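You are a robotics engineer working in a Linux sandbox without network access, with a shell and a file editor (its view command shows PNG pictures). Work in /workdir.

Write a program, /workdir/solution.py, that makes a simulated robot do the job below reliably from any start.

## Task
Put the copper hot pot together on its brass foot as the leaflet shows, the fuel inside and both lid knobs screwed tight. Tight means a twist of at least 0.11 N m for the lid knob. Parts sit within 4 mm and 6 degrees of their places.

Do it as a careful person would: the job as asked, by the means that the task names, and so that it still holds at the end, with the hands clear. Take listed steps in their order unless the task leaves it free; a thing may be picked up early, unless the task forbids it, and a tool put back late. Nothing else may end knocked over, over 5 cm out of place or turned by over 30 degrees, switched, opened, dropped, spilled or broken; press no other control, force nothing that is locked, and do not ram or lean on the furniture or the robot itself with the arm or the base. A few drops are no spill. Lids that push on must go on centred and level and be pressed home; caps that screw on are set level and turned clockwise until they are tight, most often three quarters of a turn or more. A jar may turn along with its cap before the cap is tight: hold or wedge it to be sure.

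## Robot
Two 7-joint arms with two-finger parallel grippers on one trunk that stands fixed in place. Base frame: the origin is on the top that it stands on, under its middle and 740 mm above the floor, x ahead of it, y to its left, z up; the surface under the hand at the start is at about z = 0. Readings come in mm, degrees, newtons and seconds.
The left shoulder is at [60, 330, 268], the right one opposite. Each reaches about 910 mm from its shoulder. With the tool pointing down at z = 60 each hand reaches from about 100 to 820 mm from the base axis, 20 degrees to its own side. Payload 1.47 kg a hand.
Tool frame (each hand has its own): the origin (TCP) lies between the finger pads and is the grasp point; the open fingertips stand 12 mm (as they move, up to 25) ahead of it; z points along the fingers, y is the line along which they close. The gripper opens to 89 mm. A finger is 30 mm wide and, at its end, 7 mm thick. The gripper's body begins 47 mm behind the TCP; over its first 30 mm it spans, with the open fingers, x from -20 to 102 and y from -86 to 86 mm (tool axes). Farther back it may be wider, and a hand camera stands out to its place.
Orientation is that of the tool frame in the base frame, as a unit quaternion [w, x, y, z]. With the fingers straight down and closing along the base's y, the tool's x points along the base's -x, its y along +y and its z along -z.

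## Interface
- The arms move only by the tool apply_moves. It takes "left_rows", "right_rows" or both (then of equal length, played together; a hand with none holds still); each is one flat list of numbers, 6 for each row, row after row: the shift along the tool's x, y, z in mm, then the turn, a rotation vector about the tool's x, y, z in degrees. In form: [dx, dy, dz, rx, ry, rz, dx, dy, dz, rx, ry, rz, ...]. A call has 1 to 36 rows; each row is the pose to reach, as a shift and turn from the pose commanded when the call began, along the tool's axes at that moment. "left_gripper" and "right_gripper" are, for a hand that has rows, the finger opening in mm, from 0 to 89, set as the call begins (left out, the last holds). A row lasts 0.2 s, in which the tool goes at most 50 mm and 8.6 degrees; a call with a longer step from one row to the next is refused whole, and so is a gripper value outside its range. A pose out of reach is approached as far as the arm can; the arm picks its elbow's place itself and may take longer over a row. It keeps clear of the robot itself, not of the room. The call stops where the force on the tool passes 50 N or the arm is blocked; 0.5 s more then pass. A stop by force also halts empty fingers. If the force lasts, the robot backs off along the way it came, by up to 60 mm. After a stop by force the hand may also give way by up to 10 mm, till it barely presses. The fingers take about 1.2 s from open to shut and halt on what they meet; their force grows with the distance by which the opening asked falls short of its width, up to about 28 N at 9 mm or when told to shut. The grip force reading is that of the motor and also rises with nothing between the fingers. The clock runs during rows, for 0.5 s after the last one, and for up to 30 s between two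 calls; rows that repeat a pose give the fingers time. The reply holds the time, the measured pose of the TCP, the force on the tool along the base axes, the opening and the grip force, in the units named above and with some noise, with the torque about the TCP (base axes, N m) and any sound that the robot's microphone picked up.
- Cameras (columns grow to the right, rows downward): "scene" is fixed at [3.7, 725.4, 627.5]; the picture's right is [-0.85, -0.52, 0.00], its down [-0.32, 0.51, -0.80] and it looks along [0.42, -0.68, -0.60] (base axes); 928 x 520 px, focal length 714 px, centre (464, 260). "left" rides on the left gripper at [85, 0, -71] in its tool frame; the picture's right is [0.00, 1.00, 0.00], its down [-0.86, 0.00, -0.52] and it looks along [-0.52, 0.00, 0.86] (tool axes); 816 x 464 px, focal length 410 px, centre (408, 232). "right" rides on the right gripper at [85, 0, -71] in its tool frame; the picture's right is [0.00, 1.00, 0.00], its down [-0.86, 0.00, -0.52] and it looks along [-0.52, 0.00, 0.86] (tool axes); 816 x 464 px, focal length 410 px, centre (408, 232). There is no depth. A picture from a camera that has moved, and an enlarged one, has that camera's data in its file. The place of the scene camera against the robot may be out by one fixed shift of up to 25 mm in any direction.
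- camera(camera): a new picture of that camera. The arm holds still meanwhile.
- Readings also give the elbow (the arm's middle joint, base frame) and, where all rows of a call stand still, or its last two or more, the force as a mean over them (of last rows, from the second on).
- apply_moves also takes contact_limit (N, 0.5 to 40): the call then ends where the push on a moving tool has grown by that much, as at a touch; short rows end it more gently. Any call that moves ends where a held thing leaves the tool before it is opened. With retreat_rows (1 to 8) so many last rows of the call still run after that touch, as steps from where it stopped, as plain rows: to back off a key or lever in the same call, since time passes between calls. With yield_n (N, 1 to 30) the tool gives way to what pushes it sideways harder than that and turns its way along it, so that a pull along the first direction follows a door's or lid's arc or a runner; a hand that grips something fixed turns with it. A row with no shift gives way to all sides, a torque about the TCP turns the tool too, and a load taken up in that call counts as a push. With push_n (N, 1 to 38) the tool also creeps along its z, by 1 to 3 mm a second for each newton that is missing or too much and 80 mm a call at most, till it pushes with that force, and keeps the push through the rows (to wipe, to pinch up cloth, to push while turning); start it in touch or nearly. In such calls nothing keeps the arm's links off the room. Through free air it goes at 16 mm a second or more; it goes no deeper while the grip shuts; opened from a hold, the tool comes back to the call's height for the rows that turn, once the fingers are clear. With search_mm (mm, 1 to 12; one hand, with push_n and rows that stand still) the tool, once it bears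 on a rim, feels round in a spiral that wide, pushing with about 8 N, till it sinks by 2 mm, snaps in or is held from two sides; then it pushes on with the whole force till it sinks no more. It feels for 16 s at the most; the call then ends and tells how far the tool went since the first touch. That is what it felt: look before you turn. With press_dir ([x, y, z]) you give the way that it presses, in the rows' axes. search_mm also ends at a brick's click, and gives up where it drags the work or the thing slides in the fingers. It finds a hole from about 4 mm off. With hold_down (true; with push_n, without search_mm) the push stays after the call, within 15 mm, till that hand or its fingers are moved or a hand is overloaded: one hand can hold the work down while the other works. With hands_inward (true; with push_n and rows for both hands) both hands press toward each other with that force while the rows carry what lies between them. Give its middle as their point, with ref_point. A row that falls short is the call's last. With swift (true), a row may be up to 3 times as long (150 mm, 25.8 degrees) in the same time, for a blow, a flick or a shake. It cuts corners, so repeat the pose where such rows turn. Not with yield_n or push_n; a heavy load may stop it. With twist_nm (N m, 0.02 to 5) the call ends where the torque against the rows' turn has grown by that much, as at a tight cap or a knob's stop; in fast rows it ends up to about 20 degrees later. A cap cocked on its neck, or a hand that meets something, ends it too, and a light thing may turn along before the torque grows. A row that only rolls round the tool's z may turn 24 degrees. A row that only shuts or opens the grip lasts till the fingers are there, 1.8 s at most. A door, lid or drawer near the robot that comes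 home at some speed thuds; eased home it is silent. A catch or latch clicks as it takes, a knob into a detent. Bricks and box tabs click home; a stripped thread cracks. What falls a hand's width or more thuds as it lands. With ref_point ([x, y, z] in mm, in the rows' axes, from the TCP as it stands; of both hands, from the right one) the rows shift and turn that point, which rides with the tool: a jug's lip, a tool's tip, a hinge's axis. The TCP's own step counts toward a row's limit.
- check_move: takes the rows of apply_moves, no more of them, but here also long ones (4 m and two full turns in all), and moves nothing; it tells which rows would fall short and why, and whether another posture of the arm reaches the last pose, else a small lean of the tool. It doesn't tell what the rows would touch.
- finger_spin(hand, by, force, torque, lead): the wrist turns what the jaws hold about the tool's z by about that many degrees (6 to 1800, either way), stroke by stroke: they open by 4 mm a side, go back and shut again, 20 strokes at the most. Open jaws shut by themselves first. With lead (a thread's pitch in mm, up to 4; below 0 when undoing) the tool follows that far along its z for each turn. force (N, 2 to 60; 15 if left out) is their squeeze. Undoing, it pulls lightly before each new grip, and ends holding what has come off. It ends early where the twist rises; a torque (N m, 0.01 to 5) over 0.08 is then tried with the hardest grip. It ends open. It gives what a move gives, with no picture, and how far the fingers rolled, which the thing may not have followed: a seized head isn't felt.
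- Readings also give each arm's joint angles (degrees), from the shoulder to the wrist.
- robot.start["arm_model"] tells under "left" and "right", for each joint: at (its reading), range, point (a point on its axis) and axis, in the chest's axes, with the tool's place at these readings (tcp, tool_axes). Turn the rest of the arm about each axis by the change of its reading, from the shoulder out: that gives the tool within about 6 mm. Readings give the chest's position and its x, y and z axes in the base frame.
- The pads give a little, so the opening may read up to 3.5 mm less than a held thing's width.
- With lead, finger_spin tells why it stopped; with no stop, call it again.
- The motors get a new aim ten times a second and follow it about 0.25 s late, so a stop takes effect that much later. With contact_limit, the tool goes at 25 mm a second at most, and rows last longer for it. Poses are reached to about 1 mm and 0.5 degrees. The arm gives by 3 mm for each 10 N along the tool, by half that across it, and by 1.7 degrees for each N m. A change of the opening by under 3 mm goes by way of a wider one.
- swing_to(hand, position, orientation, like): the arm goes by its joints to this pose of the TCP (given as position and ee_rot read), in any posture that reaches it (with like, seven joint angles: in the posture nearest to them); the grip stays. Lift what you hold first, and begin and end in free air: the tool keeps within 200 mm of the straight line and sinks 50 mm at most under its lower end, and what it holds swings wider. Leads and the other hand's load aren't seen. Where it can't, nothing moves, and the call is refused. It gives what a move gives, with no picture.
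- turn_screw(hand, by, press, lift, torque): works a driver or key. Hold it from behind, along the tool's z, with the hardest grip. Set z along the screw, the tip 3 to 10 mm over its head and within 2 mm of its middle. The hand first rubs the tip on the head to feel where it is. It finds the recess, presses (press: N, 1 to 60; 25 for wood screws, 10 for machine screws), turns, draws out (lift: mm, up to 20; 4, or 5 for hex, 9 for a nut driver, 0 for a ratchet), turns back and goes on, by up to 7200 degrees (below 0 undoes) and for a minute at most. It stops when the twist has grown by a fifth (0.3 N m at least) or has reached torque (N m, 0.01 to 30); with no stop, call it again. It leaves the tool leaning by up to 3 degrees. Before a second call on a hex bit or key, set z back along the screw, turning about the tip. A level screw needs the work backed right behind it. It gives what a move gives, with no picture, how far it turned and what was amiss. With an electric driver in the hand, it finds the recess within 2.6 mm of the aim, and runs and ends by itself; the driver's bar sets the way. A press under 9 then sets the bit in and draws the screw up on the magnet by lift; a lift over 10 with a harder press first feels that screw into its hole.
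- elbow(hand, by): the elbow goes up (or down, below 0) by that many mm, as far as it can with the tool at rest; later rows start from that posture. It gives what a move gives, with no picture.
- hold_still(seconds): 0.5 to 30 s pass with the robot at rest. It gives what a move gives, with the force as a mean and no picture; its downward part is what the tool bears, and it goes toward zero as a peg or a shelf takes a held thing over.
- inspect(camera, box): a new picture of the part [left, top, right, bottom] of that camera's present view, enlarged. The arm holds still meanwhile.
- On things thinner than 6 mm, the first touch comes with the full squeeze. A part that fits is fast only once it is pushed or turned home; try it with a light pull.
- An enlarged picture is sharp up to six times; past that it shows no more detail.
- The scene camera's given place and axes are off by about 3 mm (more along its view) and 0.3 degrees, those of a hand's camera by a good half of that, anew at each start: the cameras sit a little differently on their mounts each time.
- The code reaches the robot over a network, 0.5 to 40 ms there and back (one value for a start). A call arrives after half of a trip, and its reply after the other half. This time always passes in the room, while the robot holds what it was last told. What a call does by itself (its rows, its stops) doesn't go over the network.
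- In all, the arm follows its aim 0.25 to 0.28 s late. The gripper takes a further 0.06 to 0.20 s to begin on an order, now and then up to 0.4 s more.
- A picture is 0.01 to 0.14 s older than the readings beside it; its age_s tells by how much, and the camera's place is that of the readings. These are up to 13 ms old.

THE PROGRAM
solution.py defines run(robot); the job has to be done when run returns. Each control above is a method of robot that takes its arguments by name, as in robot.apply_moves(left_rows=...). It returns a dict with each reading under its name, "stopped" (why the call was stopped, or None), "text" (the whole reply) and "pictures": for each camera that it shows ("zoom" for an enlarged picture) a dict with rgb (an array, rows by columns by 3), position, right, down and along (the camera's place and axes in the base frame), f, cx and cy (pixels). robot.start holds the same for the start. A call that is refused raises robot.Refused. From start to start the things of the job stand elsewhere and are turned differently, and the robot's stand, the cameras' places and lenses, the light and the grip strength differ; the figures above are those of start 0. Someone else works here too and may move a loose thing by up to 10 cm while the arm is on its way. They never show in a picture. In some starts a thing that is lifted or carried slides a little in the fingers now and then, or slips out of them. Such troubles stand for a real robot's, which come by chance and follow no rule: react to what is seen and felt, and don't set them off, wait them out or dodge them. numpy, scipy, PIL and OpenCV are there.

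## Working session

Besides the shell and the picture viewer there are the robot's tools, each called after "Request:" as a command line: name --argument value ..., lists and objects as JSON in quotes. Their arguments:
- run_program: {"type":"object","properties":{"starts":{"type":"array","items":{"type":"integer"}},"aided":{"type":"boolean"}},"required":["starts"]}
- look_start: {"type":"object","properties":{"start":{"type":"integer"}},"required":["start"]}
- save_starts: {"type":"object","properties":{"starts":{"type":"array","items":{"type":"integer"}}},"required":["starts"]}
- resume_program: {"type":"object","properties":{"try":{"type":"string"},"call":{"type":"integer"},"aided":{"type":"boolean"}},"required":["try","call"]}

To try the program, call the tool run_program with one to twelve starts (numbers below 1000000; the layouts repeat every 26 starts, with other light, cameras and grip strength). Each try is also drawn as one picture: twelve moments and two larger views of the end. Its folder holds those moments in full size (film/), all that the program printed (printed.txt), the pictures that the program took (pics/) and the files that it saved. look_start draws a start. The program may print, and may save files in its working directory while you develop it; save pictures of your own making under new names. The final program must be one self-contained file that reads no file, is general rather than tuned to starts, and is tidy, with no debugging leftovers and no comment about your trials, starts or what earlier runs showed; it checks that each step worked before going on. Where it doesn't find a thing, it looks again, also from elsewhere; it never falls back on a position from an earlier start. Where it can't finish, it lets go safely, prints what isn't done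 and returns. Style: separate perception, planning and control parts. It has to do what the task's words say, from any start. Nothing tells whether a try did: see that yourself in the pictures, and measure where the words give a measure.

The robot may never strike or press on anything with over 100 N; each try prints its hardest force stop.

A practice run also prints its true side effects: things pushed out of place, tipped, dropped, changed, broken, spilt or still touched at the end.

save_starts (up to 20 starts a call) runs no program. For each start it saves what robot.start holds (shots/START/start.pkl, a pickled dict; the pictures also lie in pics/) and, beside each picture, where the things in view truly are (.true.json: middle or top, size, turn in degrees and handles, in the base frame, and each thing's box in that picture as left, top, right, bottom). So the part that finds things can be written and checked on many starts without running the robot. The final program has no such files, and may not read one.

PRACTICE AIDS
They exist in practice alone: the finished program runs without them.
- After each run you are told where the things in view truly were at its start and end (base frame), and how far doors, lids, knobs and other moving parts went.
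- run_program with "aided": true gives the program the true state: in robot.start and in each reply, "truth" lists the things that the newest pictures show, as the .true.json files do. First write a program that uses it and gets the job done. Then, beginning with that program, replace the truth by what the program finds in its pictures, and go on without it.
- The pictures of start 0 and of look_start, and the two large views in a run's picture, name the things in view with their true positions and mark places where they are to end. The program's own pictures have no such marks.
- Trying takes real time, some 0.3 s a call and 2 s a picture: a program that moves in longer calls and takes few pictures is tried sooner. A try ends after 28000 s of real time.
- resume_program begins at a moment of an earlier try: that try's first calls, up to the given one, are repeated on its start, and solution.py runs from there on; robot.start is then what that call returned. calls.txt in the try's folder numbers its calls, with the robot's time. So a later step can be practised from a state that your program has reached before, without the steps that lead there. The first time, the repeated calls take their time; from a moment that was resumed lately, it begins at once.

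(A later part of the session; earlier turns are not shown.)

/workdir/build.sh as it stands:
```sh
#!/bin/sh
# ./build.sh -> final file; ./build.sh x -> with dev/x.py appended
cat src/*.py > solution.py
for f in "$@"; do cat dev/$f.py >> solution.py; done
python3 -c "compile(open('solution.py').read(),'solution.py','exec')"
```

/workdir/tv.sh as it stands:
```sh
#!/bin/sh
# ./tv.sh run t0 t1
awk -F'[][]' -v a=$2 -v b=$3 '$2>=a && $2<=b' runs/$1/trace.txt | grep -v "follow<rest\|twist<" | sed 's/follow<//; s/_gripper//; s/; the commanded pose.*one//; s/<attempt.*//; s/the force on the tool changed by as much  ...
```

```bash
cd /workdir && cat src/45_choose.py; sed -n 1,160p src/40_plan.py
```

```text
# ======================================================================================
# Planning: choosing the arm, the view and the grasp
# ======================================================================================

@dataclass
class Transfer:
    """One way to take an upright part from the table to its seat."""
    cost: float
    arm: "Arm"
    yaw: float
    lean: float
    final_yaw: float
    target: np.ndarray
    stroke: float = 0.0     # how far the hand can turn clockwise there


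@dataclass
class Rescue:
    """One way to take a part that has fallen, or stands where it cannot be taken as usual."""
    cost: float
    arm: "Arm"
    width: float
    grasp: Pose

    @property
    def hover(self):
        return self.grasp.shifted(-APPROACH * self.grasp.axis)


def cheapest_first(options):
    return sorted(options, key=lambda option: option.cost)


def in_turns(ranked):
    """The options with those of about equal cost gathered by arm, so that the arms seldom change over."""
    return sorted(ranked, key=lambda option: (int(option.cost - ranked[0].cost), option.arm is not ranked[0].arm))


class Planner:
    """Ranks ways to do a thing. A cost is 0 for an easy way and about 1 for a doubtful one."""

    def __init__(self, scene, arms):
        self.scene, self.arms = scene, arms
        self.unrest = 0.0       # a random share in every cost, so that a way that failed is not repeated
        self.random = np.random.default_rng(0)

    def cost(self, arm, pose, opening, bodies):
        risk = self.scene.room.risk(pose(hand_points(opening)), bodies)
        return strain(arm.shoulder, pose.p, pose.R) + risk + self.unrest * self.random.random()

    def view_cost(self, arm, pose):
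        wrist = wrap(tool_yaw(pose) - azimuth(pose.p - arm.shoulder))
        return self.cost(arm, pose, MAX_OPENING, self.scene.others()) + 0.002 * abs(wrist - arm.wrist)

    def views(self, arm, poses, points, wish):
        """(arm, pose) pairs, best first: the poses, or ones farther back, turned aside or for the other arm."""
        options = []
        for pose, back, aside in product(poses, (0, 110, 220), (0, -55, 55)):
            camera = pose @ CAMERA_MOUNT
            view = pose.turned(turn(aside * UP), camera.p).shifted(-back * camera.axis)
            cost = wish(tool_yaw(pose)) + back / 150 + abs(aside) / 60
            if points is not None:
                cost += self.scene.hides(points, view(CAMERA_MOUNT.p))
            for each in self.arms:
                change = 0 if each is arm else 1.3 if each.calibrated else 3
                options.append((cost + self.view_cost(each, view) + change, each, view))
        return [option[1:] for option in sorted(options, key=lambda option: option[0])]

    def best_arm(self, *places):
        """The arm that reaches all of these places with most ease."""
        def effort(arm):
            reaches = [level_distance(place, arm.shoulder) for place in places]
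            return sum(ramp(reach, 480, 680) + ramp(reach, 230, 110) for reach in reaches) + 0.2 * arm.parked
        return min(self.arms, key=effort)

    def calibrations(self, arm):
        """Wide parts in full sight, each with three poses round it."""
        def views_of(body, yaw):
            point = body.pose(body.shape.height * UP)
            return [viewpoint(point, distance, yaw + by) for by, distance in ((-90, 225), (0, 300), (90, 225))]

        wide = (FOOT, BOWL, LID)
        bodies = [body for body in self.scene.loose if body.shape in wide and body.on_its_feet]
        bodies += [body for body in self.scene.built if body.shape in wide][-1:]
        options = []
        for body, yaw in product(bodies, YAWS[::2]):
            poses = views_of(body, yaw)[::-1 if arm.wrist > 0 else 1]
            cost = sum(self.view_cost(arm, pose) for pose in poses) + 0.5 * (body.shape is not FOOT)
            options.append((cost, body, poses))
        return [option[1:] for option in sorted(options, key=lambda option: option[0]) if option[0] < 6]

    def picks(self, arm, body, lean):
        """(yaw, cost) of the grasps round an upright part that have room."""
        opening, others, crown = GRIPS[body.shape].open, self.scene.others(body), body.crown
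        for yaw in YAWS:
            grasp = grasp_pose(body.shape, body.pose, yaw, lean)
            if self.scene.room.risk(grasp(hand_points(opening)), others) < 0.6:
                hidden = self.scene.hides(crown, grasp(CAMERA_MOUNT.p))
                looking = self.view_cost(arm, close_view(body, yaw)) + 3 * hidden
                yield yaw, self.cost(arm, grasp, opening, others) + 0.5 * looking + 0.03 * abs(lean) + 0.3 * arm.parked

    def transfers(self, step, body, wanted_yaw=None):
        grip, seat = GRIPS[body.shape], self.scene.seats(step)[0]
        others = [other for other in self.scene.loose if other is not body]

        @lru_cache(None)
        def place_cost(arm, yaw, lean):
            return self.cost(arm, grasp_pose(body.shape, seat, yaw, lean), grip.open, others)

        options = []
        for arm, lean in product(self.arms, span(grip.lean, 10.0)):
            for yaw, cost in self.picks(arm, body, lean):
                for final in YAWS if wanted_yaw is None else yaw + wanted_yaw - body.pose.yaw + np.array([0, 180]):
                    twists = [wrap(a - azimuth(p - arm.shoulder)) for a, p in ((yaw, body.pose.p), (final, seat.p))]
                    total = cost + place_cost(arm, final, lean) + 0.002 * abs(twists[0] - twists[1])
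                    options.append(Transfer(total, arm, yaw, lean, final, seat.p))
        return cheapest_first(options)

    def strokes(self, arm, seat):
        """The turns of a knob on this seat that keep the fingers clear of the chimney."""
        options = []
        for first, sweep in ((40, 80), (40, 50), (10, 50), (40, 25), (-15, 25)):
            ends = [grasp_pose(KNOB, seat, seat.yaw + first - by) for by in (0, sweep)]
            twists = [wrap(tool_yaw(pose) - azimuth(pose.p - arm.shoulder)) for pose in ends]
            if twists[0] > twists[1]:
                others = [body for body in self.scene.loose if level_distance(body.pose.p, seat.p) > 10]
                cost = sum(self.cost(arm, pose, GRIPS[KNOB].open, others) for pose in ends) + 0.03 * (80 - sweep)
                options.append(Transfer(cost, arm, seat.yaw + first, 0.0, seat.yaw + first, seat.p, sweep))
        return cheapest_first(options)

    def knob_transfers(self, body):
        options = []
        for arm in self.arms:
            strokes = [stroke for seat in self.scene.free_studs() for stroke in self.strokes(arm, seat)]
            options += [replace(stroke, cost=stroke.cost + cost, yaw=yaw)
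                        for yaw, cost in self.picks(arm, body, 0.0) for stroke in strokes]
        return cheapest_first(options)

    def grips_on_pot(self, body):
        """Grasps of the chimney or the lid's collar, between the knobs."""
        opening, options = GRIPS[body.shape].open, []
        for arm, side, askew in product(self.arms, (0, 180), (0, -20, 20)):
            yaw = self.scene.part(LID).pose.yaw + side + askew
            cost = self.cost(arm, grasp_pose(body.shape, body.pose, yaw), opening, self.scene.loose)
            options.append(Transfer(cost + 0.3 * arm.parked + 0.01 * abs(askew), arm, yaw, 0.0, yaw, body.pose.p))
        return cheapest_first(options)

    def best_stud_line(self):
        """The direction for the handles and studs that suits the arms that will screw the knobs on."""
        middle = self.scene.part(FOOT).pose.p + 115 * UP
        knobs = [body.pose.p for body in self.scene.loose if body.shape is KNOB]
        arms = [self.best_arm(middle, *knobs[index:index + 1]) for index in (0, 1)]

        def cost(yaw):
            seats = [upright(middle + STUD_CIRCLE * heading(side), side) for side in (yaw, yaw + 180)]
            return sum(min((stroke.cost for stroke in self.strokes(arm, seat)), default=9)
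                       for arm, seat in zip(arms, seats))
        return min(YAWS, key=cost)

    def rescues(self, body):
        """Grasps of a part in any pose that fit in beside it and let the hand right it."""
        bodies, options = [body, *self.scene.near(body)], []
        for rank, hold in enumerate(HOLDS[body.shape]):
            places, axes, off_centre = hold_poses(body, hold)
            points = hand_points(min(hold.width + 12, MAX_OPENING), dense=True)
            costs = 0.15 * rank + 0.03 * off_centre + 0.5 * (1 + axes[:, 2, 2]) + righting(body.pose.axis @ axes)[1]
            for back in (0, 12, 28, 50, APPROACH):
                hopeful = costs < 8
                swept = places[hopeful, None] + (points - back * UP) @ axes[hopeful].transpose(0, 2, 1)
                costs[hopeful] += scraping(swept, bodies)
            for arm in self.arms:
                for index in np.argsort(costs + strain(arm.shoulder, places, axes))[:100]:
                    option = Rescue(costs[index] + 0.3 * arm.parked, arm, hold.width, Pose(places[index], axes[index]))
                    option.cost += self.cost(arm, option.grasp, round(hold.width + 12), ())
                    option.cost += 0.5 * self.cost(arm, option.hover, MAX_OPENING, self.scene.others(body))
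                    options.append(option)
        return in_turns([option for option in cheapest_first(options) if option.cost < 8][:120])

    def way_out(self, load):
        """The shift, straight up or back along the fingers, that frees a rescued part."""
        tool, bodies = load.arm.tool, self.scene.near(load.body)
        skin = np.concatenate([load.body.pose(load.shape.skin), tool(hand_points(round(load.width)))])
        along = np.arange(8, 100, 8)[:, None, None]
        way = min((UP, -tool.axis), key=lambda way: scraping(skin + along * way, bodies).sum())
        lengths = np.arange(CLEARANCE, 200, 8)
        return way * next((length for length in lengths
                           if self.scene.room.depths(tool(load.points) + length * way, bodies).max() < 0), APPROACH)

    def put_downs(self, load):
        """Tool poses that stand the load, as upright as may be, on a free place from where it can go to the pot."""
        places, room = self.scene.room.free_places(load.shape, self.scene.others())
        costs = 0.001 * level_distance(places, load.body.middle) + 0.01 * np.maximum(75 - room, 0)
        costs += 0.01 * np.maximum(TRUNK_ZONE - places[:, 0], 0)
        for arm in (load.arm, self.best_arm(self.scene.part(FOOT).pose.p)):
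            costs += 0.005 * np.maximum(abs(level_distance(places, arm.shoulder) - 390) - 130, 0)
        axes, options = righting(load.held.axis)[0], []
        for _ in range(6):
            index = costs.argmin()
            for yaw in YAWS:
                tool = Pose([0, 0, 0], turn(UP * yaw) @ axes)
                body = Body(load.shape, tool @ load.held)
                lowest = min(body.bottom, tool(hand_points(round(load.width)))[:, 2].min())
                tool = tool.shifted(places[index] - [*body.middle[:2], lowest])
                options.append((costs[index] + self.view_cost(load.arm, tool.shifted(2 * UP)), tool))
            costs[np.linalg.norm(places - places[index], axis=1) < 40] += 10
        return [tool for _, tool in sorted(options, key=lambda option: option[0])]


# ======================================================================================
# Planning: the steps, the free room, grasps and paths
# ======================================================================================

@dataclass(frozen=True)
class Step:
    shape: Shape
    base: Shape             # the part that carries it
    seat: float             # height of its underside over that part's


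KNOB_STEP = Step(KNOB, LID, 9.5)
STEPS = (
    Step(CUP, FOOT, 6), Step(TABLET, CUP, 3), Step(STAND, FOOT, 6), Step(BOWL, STAND, 50),
    Step(CHIMNEY, BOWL, 62.3), Step(LID, BOWL, 50.2), KNOB_STEP, KNOB_STEP, Step(DAMPER, CHIMNEY, 62))


@dataclass(frozen=True)
class Grip:
    """How an upright part is taken to the pot."""
    width: float            # of the part where the fingers close on it
    tips: float             # height of the fingertips on the part
    floor: float = 2.0      # the lowest that the corner of a leaning finger may go
    lean: float = 20.0      # the most that the hand may lean
    offset: float = 0.0     # of the hand from the part's axis, along the closing line

    @property
    def open(self):
        return self.width + 16


GRIPS = {
    CUP: Grip(52, 12, floor=10.5), TABLET: Grip(39, 10.5), STAND: Grip(5, 42, offset=43),
    BOWL: Grip(41, 63.5, floor=63, lean=10), CHIMNEY: Grip(42.5, 52), LID: Grip(59, 20, floor=19.5, lean=10),
    KNOB: Grip(25, 10, lean=0), DAMPER: Grip(16, 17, floor=14.5)}


@dataclass(frozen=True)
class Hold:
    """How a part in any pose can be taken: the fingers close on this point of its section."""
    width: float
    radius: float
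    height: float
    endwise: bool = False   # they close along its axis, not across it


HOLDS = {
    CUP: (Hold(52, 0, 14), Hold(7.3, 22.4, 16), Hold(22, 20, 11, endwise=True)),
    TABLET: (Hold(39, 0, 9), Hold(17.4, 10, 8.7, endwise=True)),
    STAND: (Hold(5, 43, 48), Hold(5, 43, 10), Hold(58, 42, 29, endwise=True)),
    BOWL: (Hold(44, 0, 73), Hold(4, 78, 50)),
    CHIMNEY: (Hold(44.4, 0, 35), Hold(42, 0, 58), Hold(47.5, 0, 12), Hold(70, 19, 35, endwise=True)),
    LID: (Hold(59, 0, 27), Hold(9, 72, 5.5, endwise=True)),
    KNOB: (Hold(25, 0, 15), Hold(25, 3, 12.5, endwise=True)),
    DAMPER: (Hold(16, 0, 25), Hold(46, 0, 9.5))}

YAWS = np.arange(-180.0, 180.0, 15.0)
CLEARANCE = 16.0                            # of the hand and its load over what they pass
APPROACH = 90.0                             # the last, straight part of the way to a fallen part
TRUNK_ZONE = 260.0                          # nearer than this, the trunk is in the way of a leaning hand
SHOULDER_BULGE = 37.0                       # how far a shoulder stands out over its column
WRIST_BACK, WRIST_INWARD = 247.0, 76.0      # from the TCP to the wrist's middle
LEANS = grid(np.arange(-50, 40, 5), (0, -35, 35))       # leans and rolls that the hand can take at the table


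def tool_yaw(pose):
    return azimuth(pose.R[:, 1]) + 90


@lru_cache
def hand_points(opening, dense=False):
    """Points on the fingers, the palm, the camera and the wrist, in the tool frame."""
    tip, inner = fingertip_reach(opening), opening / 2
    backs = (0, 5, 10, 15, 22, 30, 38, tip + 47) if dense else (0, 15, 38, tip + 47)
    outside = [(inner + np.interp(back, (0, 15, 38, tip + 47), (8, 15, 30, 42)), tip - back) for back in backs]
    inside = [(inner, tip - back) for back in (backs if dense else (0,))]
    across = span(15.5, 7.75 if dense else 15.5)
    fingers = [(x, side * y, z) for x in across for side in (1, -1) for y, z in inside + outside]
    palm, camera = grid((-38, 0, 38), (-50, -17, 17, 50), [-77]), grid((55, 80, 106), (-20, 20), [-55])
    return np.concatenate([fingers, palm, camera, circle(50, -150, 8), circle(60, 40 - WRIST_BACK, 8)])


def envelope(shape):
    """Points under a part and round its top."""
    levels = ((0.3, 0), (0.7, 0), (1.05, 0), (1.05, shape.height))
    return np.concatenate([circle(share * shape.radius, height, 12) for share, height in levels])


class Room:
    """How high things may stand at each place: unknown ones as high as no picture saw past them."""
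    CELL, CEILING, MARGIN = 8.0, 280.0, 8.0

    def __init__(self):
        axes = [np.arange(low, high, self.CELL) for low, high in zip(TABLE_LOW, TABLE_HIGH)]
        self.cells = grid(*axes, [0]).reshape(len(axes[0]), len(axes[1]), 3)
        self.unseen = np.full(self.cells.shape[:2], self.CEILING)
        self.heights = self.unseen
        self.far_edge = TABLE_HIGH[0]       # of the mat; a wall may stand behind it

    def carve(self, view, bodies):
        """A sight line that ends on the mat or on a known body has run through free air."""
        clear = np.maximum(cv2.medianBlur(view.mat, 5), view.silhouettes(bodies, 12))
        for height in np.arange(0, self.CEILING, 20):
            free = sample(clear, view.project(self.cells + height * UP)) > 0.99
            self.unseen[free] = np.minimum(self.unseen[free], height)
        self.heights = cv2.dilate(self.unseen, np.ones((3, 3)))
        self.far_edge = self.cells[self.heights == 0][:, 0].max(initial=560)

    def depths(self, points, bodies):
        """How far each point lies under the top of what stands at its place."""
        index = np.round((points[:, :2] - TABLE_LOW) / self.CELL).astype(int)
        tops = self.heights[tuple(np.clip(index, 0, np.array(self.heights.shape) - 1).T)]
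        for body in bodies:
            over = level_distance(points, body.middle) < body.half_width + self.MARGIN
            if over.any():
                tops = np.maximum(tops, over * body.top)
        return tops - points[:, 2]

    def risk(self, points, bodies):
        """0 for points in free air, about 1 where several of them would hit something."""
        beyond = points[:, 0].max() - self.far_edge
        return float(np.clip(self.depths(points, bodies), 0, 15).sum()) / 60 + ramp(beyond, -50, -25)

    def free_places(self, shape, bodies):
        """Places on the mat that can take the part, and the room that is left round it at each."""
        free = np.array([self.depths(self.cells.reshape(-1, 3), bodies) <= 0], np.uint8).reshape(self.heights.shape)
        room = cv2.distanceTransform(np.pad(free, 1), cv2.DIST_L2, 5)[1:-1, 1:-1] * self.CELL - shape.size
        fits = room > min(25, room.max() - 8)
        return self.cells[fits], room[fits]


class Scene:
    """What stands where."""

    def __init__(self):
        self.room = Room()
        self.loose = []         # parts that are still to be fitted, where they were last seen
        self.built = []         # the pot so far, from the foot up

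    def part(self, shape):
        return next(body for body in self.built if body.shape is shape)

    def others(self, body=None):
        return [other for other in self.loose + self.built if other is not body]

    def around(self, place, body=None):
        return [other for other in self.others(body) if level_distance(other.middle, place) < 150 + other.shape.size]

    def near(self, body):
        return self.around(body.middle, body)

    def hides(self, points, eye):
        """The share of the points that is hidden from the eye."""
        return np.any([hidden_by_body(points, eye, body) for body in self.around(points.mean(0))], 0).mean()

    def knobs(self):
        return [body for body in self.built if body.shape is KNOB]

    def seats(self, step):
        """Where the step's part may go; the yaw of a knob's seat points away from the chimney."""
```

```bash
cd /workdir && ./tv.sh 039_start2045 48 112 230; echo; ./tv.sh 039_start3036 58 80 230
```

```text
[ 51.1] mv l 14 {'left': 89.0} -> [305.1 330.8 135.6] yaw -60 J7 -56 w 88.9 F [-0.1, 0.3, 0.5] Tz 0.01 call2<move<travel J [ 5 -41 -5 167 -4 53 -56]
[ 51.9] look 10 look_at<calibrate<carry_on
[ 51.9] fit_standing 10 brass foot guess [287.5 359.5 0. ] -> [286.5 363.1 0.9] yaw 0.0 tilt 0.0 sup 0.98 n 528
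[ 55.4] mv l 13 {'left': 89.0} -> [224.2 617.2 332.7] yaw 4 J7 -41 w 88.9 F [0.7, -0.4, 0.6] Tz 0.01 call2<move<travel J [-23 -33 -27 126 -14 84 -41]
[ 55.4] check r row 10: the arm would meet the robot's body; short by 6.0 mm and 16.0 degrees; another pos
[ 63.4] mv r 36 {'right': 89.0} -> [378.5 -5.3 305.9] yaw 99 J7 52 w 88.6 F [-1.0, -0.8, 0.6] Tz -0.02 call2<move<travel J [ 62 -5 -16 109 -1 75 -52]
[ 67.0] mv r 15 {'right': 89.0} -> [157.7 154. 152.3] yaw 180 J7 102 w 88.6 F [0.9, -0.3, 0.2] Tz 0.04 call2<move<travel J [ 81 9 -3 118 0 52 -102]
[ 67.7] look 11 look_at<calibrate<carry_on
[ 67.7] fit_standing 11 ring lid guess [188. 155. 0.] -> [189.2 158.9 2.9] yaw 0.0 tilt 0.0 sup 0.95 n 325
[ 69.5] mv r 36 {'right': 89.0} -> [160.6 148. 159.5] yaw 154 J7 77 w 88.6 F [0.5, 0.3, -0.1] Tz -0.02 SHORT call2<move<travel J [ 82 8 -4 119 1 53 -76]
[ 69.5] PRINT Setback: the arm fell short.
[ 70.2] mv r 4 {} -> [160.6 148. 159.2] yaw 154 J7 77 w 88.6 F [0.0, -0.5, -1.0] Tz 0.0 SHORT call2<free_hands<build J [ 82 8 -4 119 1 53 -76]
[ 71.0] mv r 32 {'right': 89.0} -> [160.6 148. 159.3] yaw 154 J7 77 w 88.6 F [0.2, -1.0, -0.3] Tz -0.02 SHORT call2<move<travel J [ 82 8 -4 119 1 53 -76]
[ 71.0] check r row 3: the arm would meet the other arm; short by 15.0 mm and 0.0 degrees; no clear postur
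[ 71.0] check r row 1: the arm would meet the other arm; short by 16.0 mm and 0.0 degrees; no clear postur
[ 71.0] check r row 4: the arm would meet the other arm; short by 12.0 mm and 0.0 degrees; no clear postur
[ 71.0] check r row 5: the arm would meet the other arm; short by 8.0 mm and 0.0 degrees; no clear posture
[ 71.0] check r row 5: the arm would meet the other arm; short by 4.0 mm and 0.0 degrees; no clear posture
[ 71.0] check r row 5: the arm would meet the other arm; short by 17.0 mm and 0.0 degrees; no clear postur
[ 71.0] check r row 2: the arm would meet the other arm; short by 5.0 mm and 0.0 degrees; no clear posture
[ 71.0] check r row 2: the arm would meet the other arm; short by 5.0 mm and 0.0 degrees; no clear posture
[ 71.0] check r row 2: the arm would meet the other arm; short by 5.0 mm and 0.0 degrees; no clear posture
[ 71.0] check r row 2: the arm would meet the other arm; short by 5.0 mm and 0.0 degrees; no clear posture
[ 71.0] check r row 1: the arm would meet the other arm; short by 16.0 mm and 0.0 degrees; no clear postur
[ 71.0] check r row 1: the arm would meet the other arm; short by 16.0 mm and 0.0 degrees; no clear postur
[ 71.0] check r row 1: the arm would meet the other arm; short by 16.0 mm and 0.0 degrees; no clear postur
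[ 71.0] check r row 1: the arm would meet the other arm; short by 16.0 mm and 0.0 degrees; no clear postur
[ 71.0] check r row 1: the arm would meet the other arm; short by 16.0 mm and 0.0 degrees; no clear postur
[ 71.0] check r row 1: the arm would meet the other arm; short by 16.0 mm and 0.0 degrees; no clear postur
[ 71.0] check r row 1: the arm would meet the other arm; short by 16.0 mm and 0.0 degrees; no clear postur
[ 71.0] check r row 1: the arm would meet the other arm; short by 16.0 mm and 0.0 degrees; no clear postur
[ 71.0] check r row 2: the arm would meet the other arm; short by 1.0 mm and 5.0 degrees; no clear posture
[ 74.4] mv r 10 {} -> [160.2 149.8 220.6] yaw 179 J7 101 w 88.6 F [0.0, 1.8, 0.2] Tz 0.0 call2<move<lift_clear J [ 79 4 -1 112 0 62 -100]
[ 76.4] mv r 6 {} -> [161.3 147.1 279.8] yaw 179 J7 101 w 88.6 F [0.5, -0.3, 0.1] Tz 0.0 call2<move<lift_clear J [ 78 2 0 106 0 72 -101]
[ 78.3] mv r 6 {} -> [163.2 148.5 340.7] yaw 179 J7 101 w 88.6 F [0.4, 0.2, 0.0] Tz 0.03 call2<move<lift_clear J [ 77 2 0 95 0 82 -101]
[ 85.8] mv l 15 {'left': 89.0} -> [328. 321.3 128.5] yaw -45 J7 -42 w 88.9 F [1.0, 0.0, -1.2] Tz 0.04 call2<move<travel J [ 4 -33 -2 164 -2 48 -41]
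[ 86.6] look 12 look_at<examine<find_foot
[ 86.6] fit_standing 12 brass foot guess [286.7 361.9 0. ] -> [286.7 362. 0.1] yaw 0.0 tilt 0.0 sup 0.93 n 528
[ 86.6] plan fuel cup [364.5 226.5 0. ] ('left', 'cost 0.13 best 0.13 yaw -60 lean 0.0 final -30 stroke 0.0', array([286.7, 362. , 6. ])) 5760
[ 89.5] mv l 5 {'left': 89.0} -> [372.4 213.1 112. ] yaw -60 J7 -41 w 88.9 F [-0.6, 0.8, 0.0] Tz 0.01 call2<move<travel J [ 15 -15 5 154 2 41 -40]
[ 90.3] look 13 look_at<examine<fetch
[ 90.3] fit_standing 13 fuel cup guess [364.5 226.5 0. ] -> [365.1 228.1 0. ] yaw 0.0 tilt 0.0 sup 0.99 n 150
[ 91.7] mv l 3 {'left': 68.0} -> [363.9 229.5 56.5] yaw -60 J7 -43 w 68.0 F [-0.1, -0.9, 0.2] Tz 0.01 call2<move<line J [ 14 -8 4 159 1 29 -42]
[ 92.5] look 14 look_at<grip<pick
[ 92.5] fit_standing 14 fuel cup guess [365.1 228.1 0. ] -> [364.8 228.2 0.3] yaw 0.0 tilt 0.0 sup 0.95 n 150
[ 94.5] mv l 6 {'contact_limit': 4} -> [364.7 227.8 36.1] yaw -60 J7 -42 w 68.0 F [-0.1, 0.5, 0.9] Tz 0.03 call2<lower<grip J [ 14 -3 4 159 0 24 -42]
[ 96.3] mv l 1 {'left': 0.0} -> [364.7 227.8 36.3] yaw -60 J7 -42 w 51.3 F [0.2, -0.2, 0.3] Tz -0.05 call2<set_fingers<grip J [ 14 -3 4 159 0 24 -42]
[ 97.3] mv l 2 {} -> [364.4 227.9 51.4] yaw -60 J7 -42 w 51.3 F [-0.4, -0.1, -0.1] Tz -0.01 call2<move<line J [ 14 -6 4 159 1 27 -42]
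[ 99.2] mv l 6 {} -> [285.2 363.5 67.1] yaw -30 J7 -36 w 51.3 F [0.5, -0.5, -0.9] Tz -0.02 call2<move<travel J [ -5 -33 -5 176 -4 36 -36]
[ 99.9] look 15 look_at<seat<fit
[ 99.9] fit_held 15 fuel cup guess [285.6 363.3 31.1] -> [285.1 363.1 30.9] yaw 30.1 tilt 0.3 sup 0.96 n 139
[ 99.9] fit_standing 15 brass foot guess [286.7 362. 0. ] -> [286.7 361.6 0. ] yaw 0.0 tilt 0.0 sup 0.96 n 252
[ 101.0] mv l 1 {} -> [286.8 362.8 68.1] yaw -30 J7 -36 w 51.3 F [-0.1, 0.4, -2.0] Tz 0.0 call2<move<line J [ -4 -32 -5 176 -4 36 -35]
[ 103.5] mv l 11 {'contact_limit': 4} -> [288.1 361.5 45.3] yaw -30 J7 -36 w 51.3 F [-0.8, -0.3, -1.1] Tz 0.01 stopped in row 10 (left hand): TOUCH; the commanded pose now lies on the row's line, as far along as the tool got call2
[ 103.5] PRINT The fuel cup stopped 3.1 mm over its seat.
[ 104.7] mv l 3 {} -> [287.3 362.4 67.5] yaw -30 J7 -35 w 51.3 F [0.1, 0.5, -0.1] Tz 0.02 call2<move<line J [ -4 -32 -4 175 -4 36 -35]
[ 105.4] look 16 look_at<seat<fit
[ 105.4] fit_held 16 fuel cup guess [286.6 362.4 31.1] -> [287.1 362.1 31.2] yaw 30.1 tilt 1.8 sup 0.95 n 139
[ 105.4] fit_standing 16 brass foot guess [286.7 361.6 0. ] -> [286.6 361.3 0. ] yaw 0.0 tilt 0.0 sup 0.98 n 250
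[ 106.4] mv l 1 {} -> [288.7 361.7 67.9] yaw -30 J7 -34 w 51.3 F [-0.2, -0.4, 0.4] Tz -0.03 call2<move<line J [ -4 -30 -3 174 -4 37 -34]
[ 109.2] mv l 11 {'contact_limit': 4} -> [288. 360. 43.] yaw -30 J7 -34 w 51.3 F [1.3, 0.4, -0.5] Tz 0.01 stopped in row 11 (left hand): TOUCH; the commanded pose now lies on the row's line, as far along as the tool got call2<lowe
[ 110.3] mv l 1 {'left': 65.3} -> [288. 360. 43.] yaw -30 J7 -34 w 64.9 F [-0.3, -0.8, 0.4] Tz -0.02 call2<set_fingers<let_go J [ -4 -23 -3 175 -5 29 -33]
[ 111.3] mv l 2 {} -> [288.8 360.2 62.6] yaw -30 J7 -34 w 64.9 F [0.1, 0.2, 0.4] Tz 0.01 call2<move<line J [ -4 -29 -3 174 -4 36 -33]

[ 62.2] mv r 31 {'right': 89.0} -> [277.8 141.9 153.8] yaw 0 J7 -71 w 88.9 F [-0.2, 0.4, 0.3] Tz -0.01 call2<move<travel J [ 40 15 26 112 -8 54 70]
[ 63.0] look 11 look_at<calibrate<carry_on
[ 63.0] fit_standing 11 ring lid guess [246.5 144. 0. ] -> [244.9 143.9 0.6] yaw 0.0 tilt 0.0 sup 0.98 n 325
[ 66.7] mv r 15 {'right': 89.0} -> [246.3 212.6 216.1] yaw 90 J7 9 w 88.9 F [1.0, -0.1, -0.4] Tz 0.0 call2<move<travel J [ 40 24 37 91 -15 68 -9]
[ 67.4] look 12 look_at<calibrate<carry_on
[ 67.4] fit_standing 12 ring lid guess [246.5 144. 0. ] -> [245.9 143.2 0.6] yaw 0.0 tilt 0.0 sup 0.97 n 324
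[ 69.5] mv r 14 {'right': 89.0} -> [232.8 185.6 192.2] yaw 125 J7 43 w 88.9 F [0.0, -0.4, -0.6] Tz 0.01 SHORT call2<move<travel J [ 33 20 43 102 -16 62 -43]
[ 69.5] PRINT Setback: the arm fell short.
[ 70.8] mv r 4 {} -> [233.5 186.4 253.2] yaw 125 J7 45 w 88.9 F [0.1, -0.8, 0.7] Tz 0.01 call2<free_hands<build J [ 33 18 44 95 -13 71 -44]
[ 77.8] mv r 32 {'right': 89.0} -> [ 226.8 -616.4 331.3] yaw -15 J7 36 w 88.9 F [0.0, 0.5, 0.2] Tz -0.02 call2<move<travel J [-38 -30 -16 126 -8 82 -36]
```

```bash
cd /workdir && ./build.sh && python3 dev/lint.py; awk 'length>120' solution.py; rm -rf src_v8; cp -r src src_v8; cp solution.py v/final_v8.py; wc -l solution.py; md5sum solution.py
```

```text
once: ['__matmul__', '__call__']
undefined: set()
go_to_view unused {'yaw'}
attrs never read: set()
methods never used: []
2378 lines
2377 solution.py
886ca741bbbac3321f5474160e7d9d82  solution.py
```

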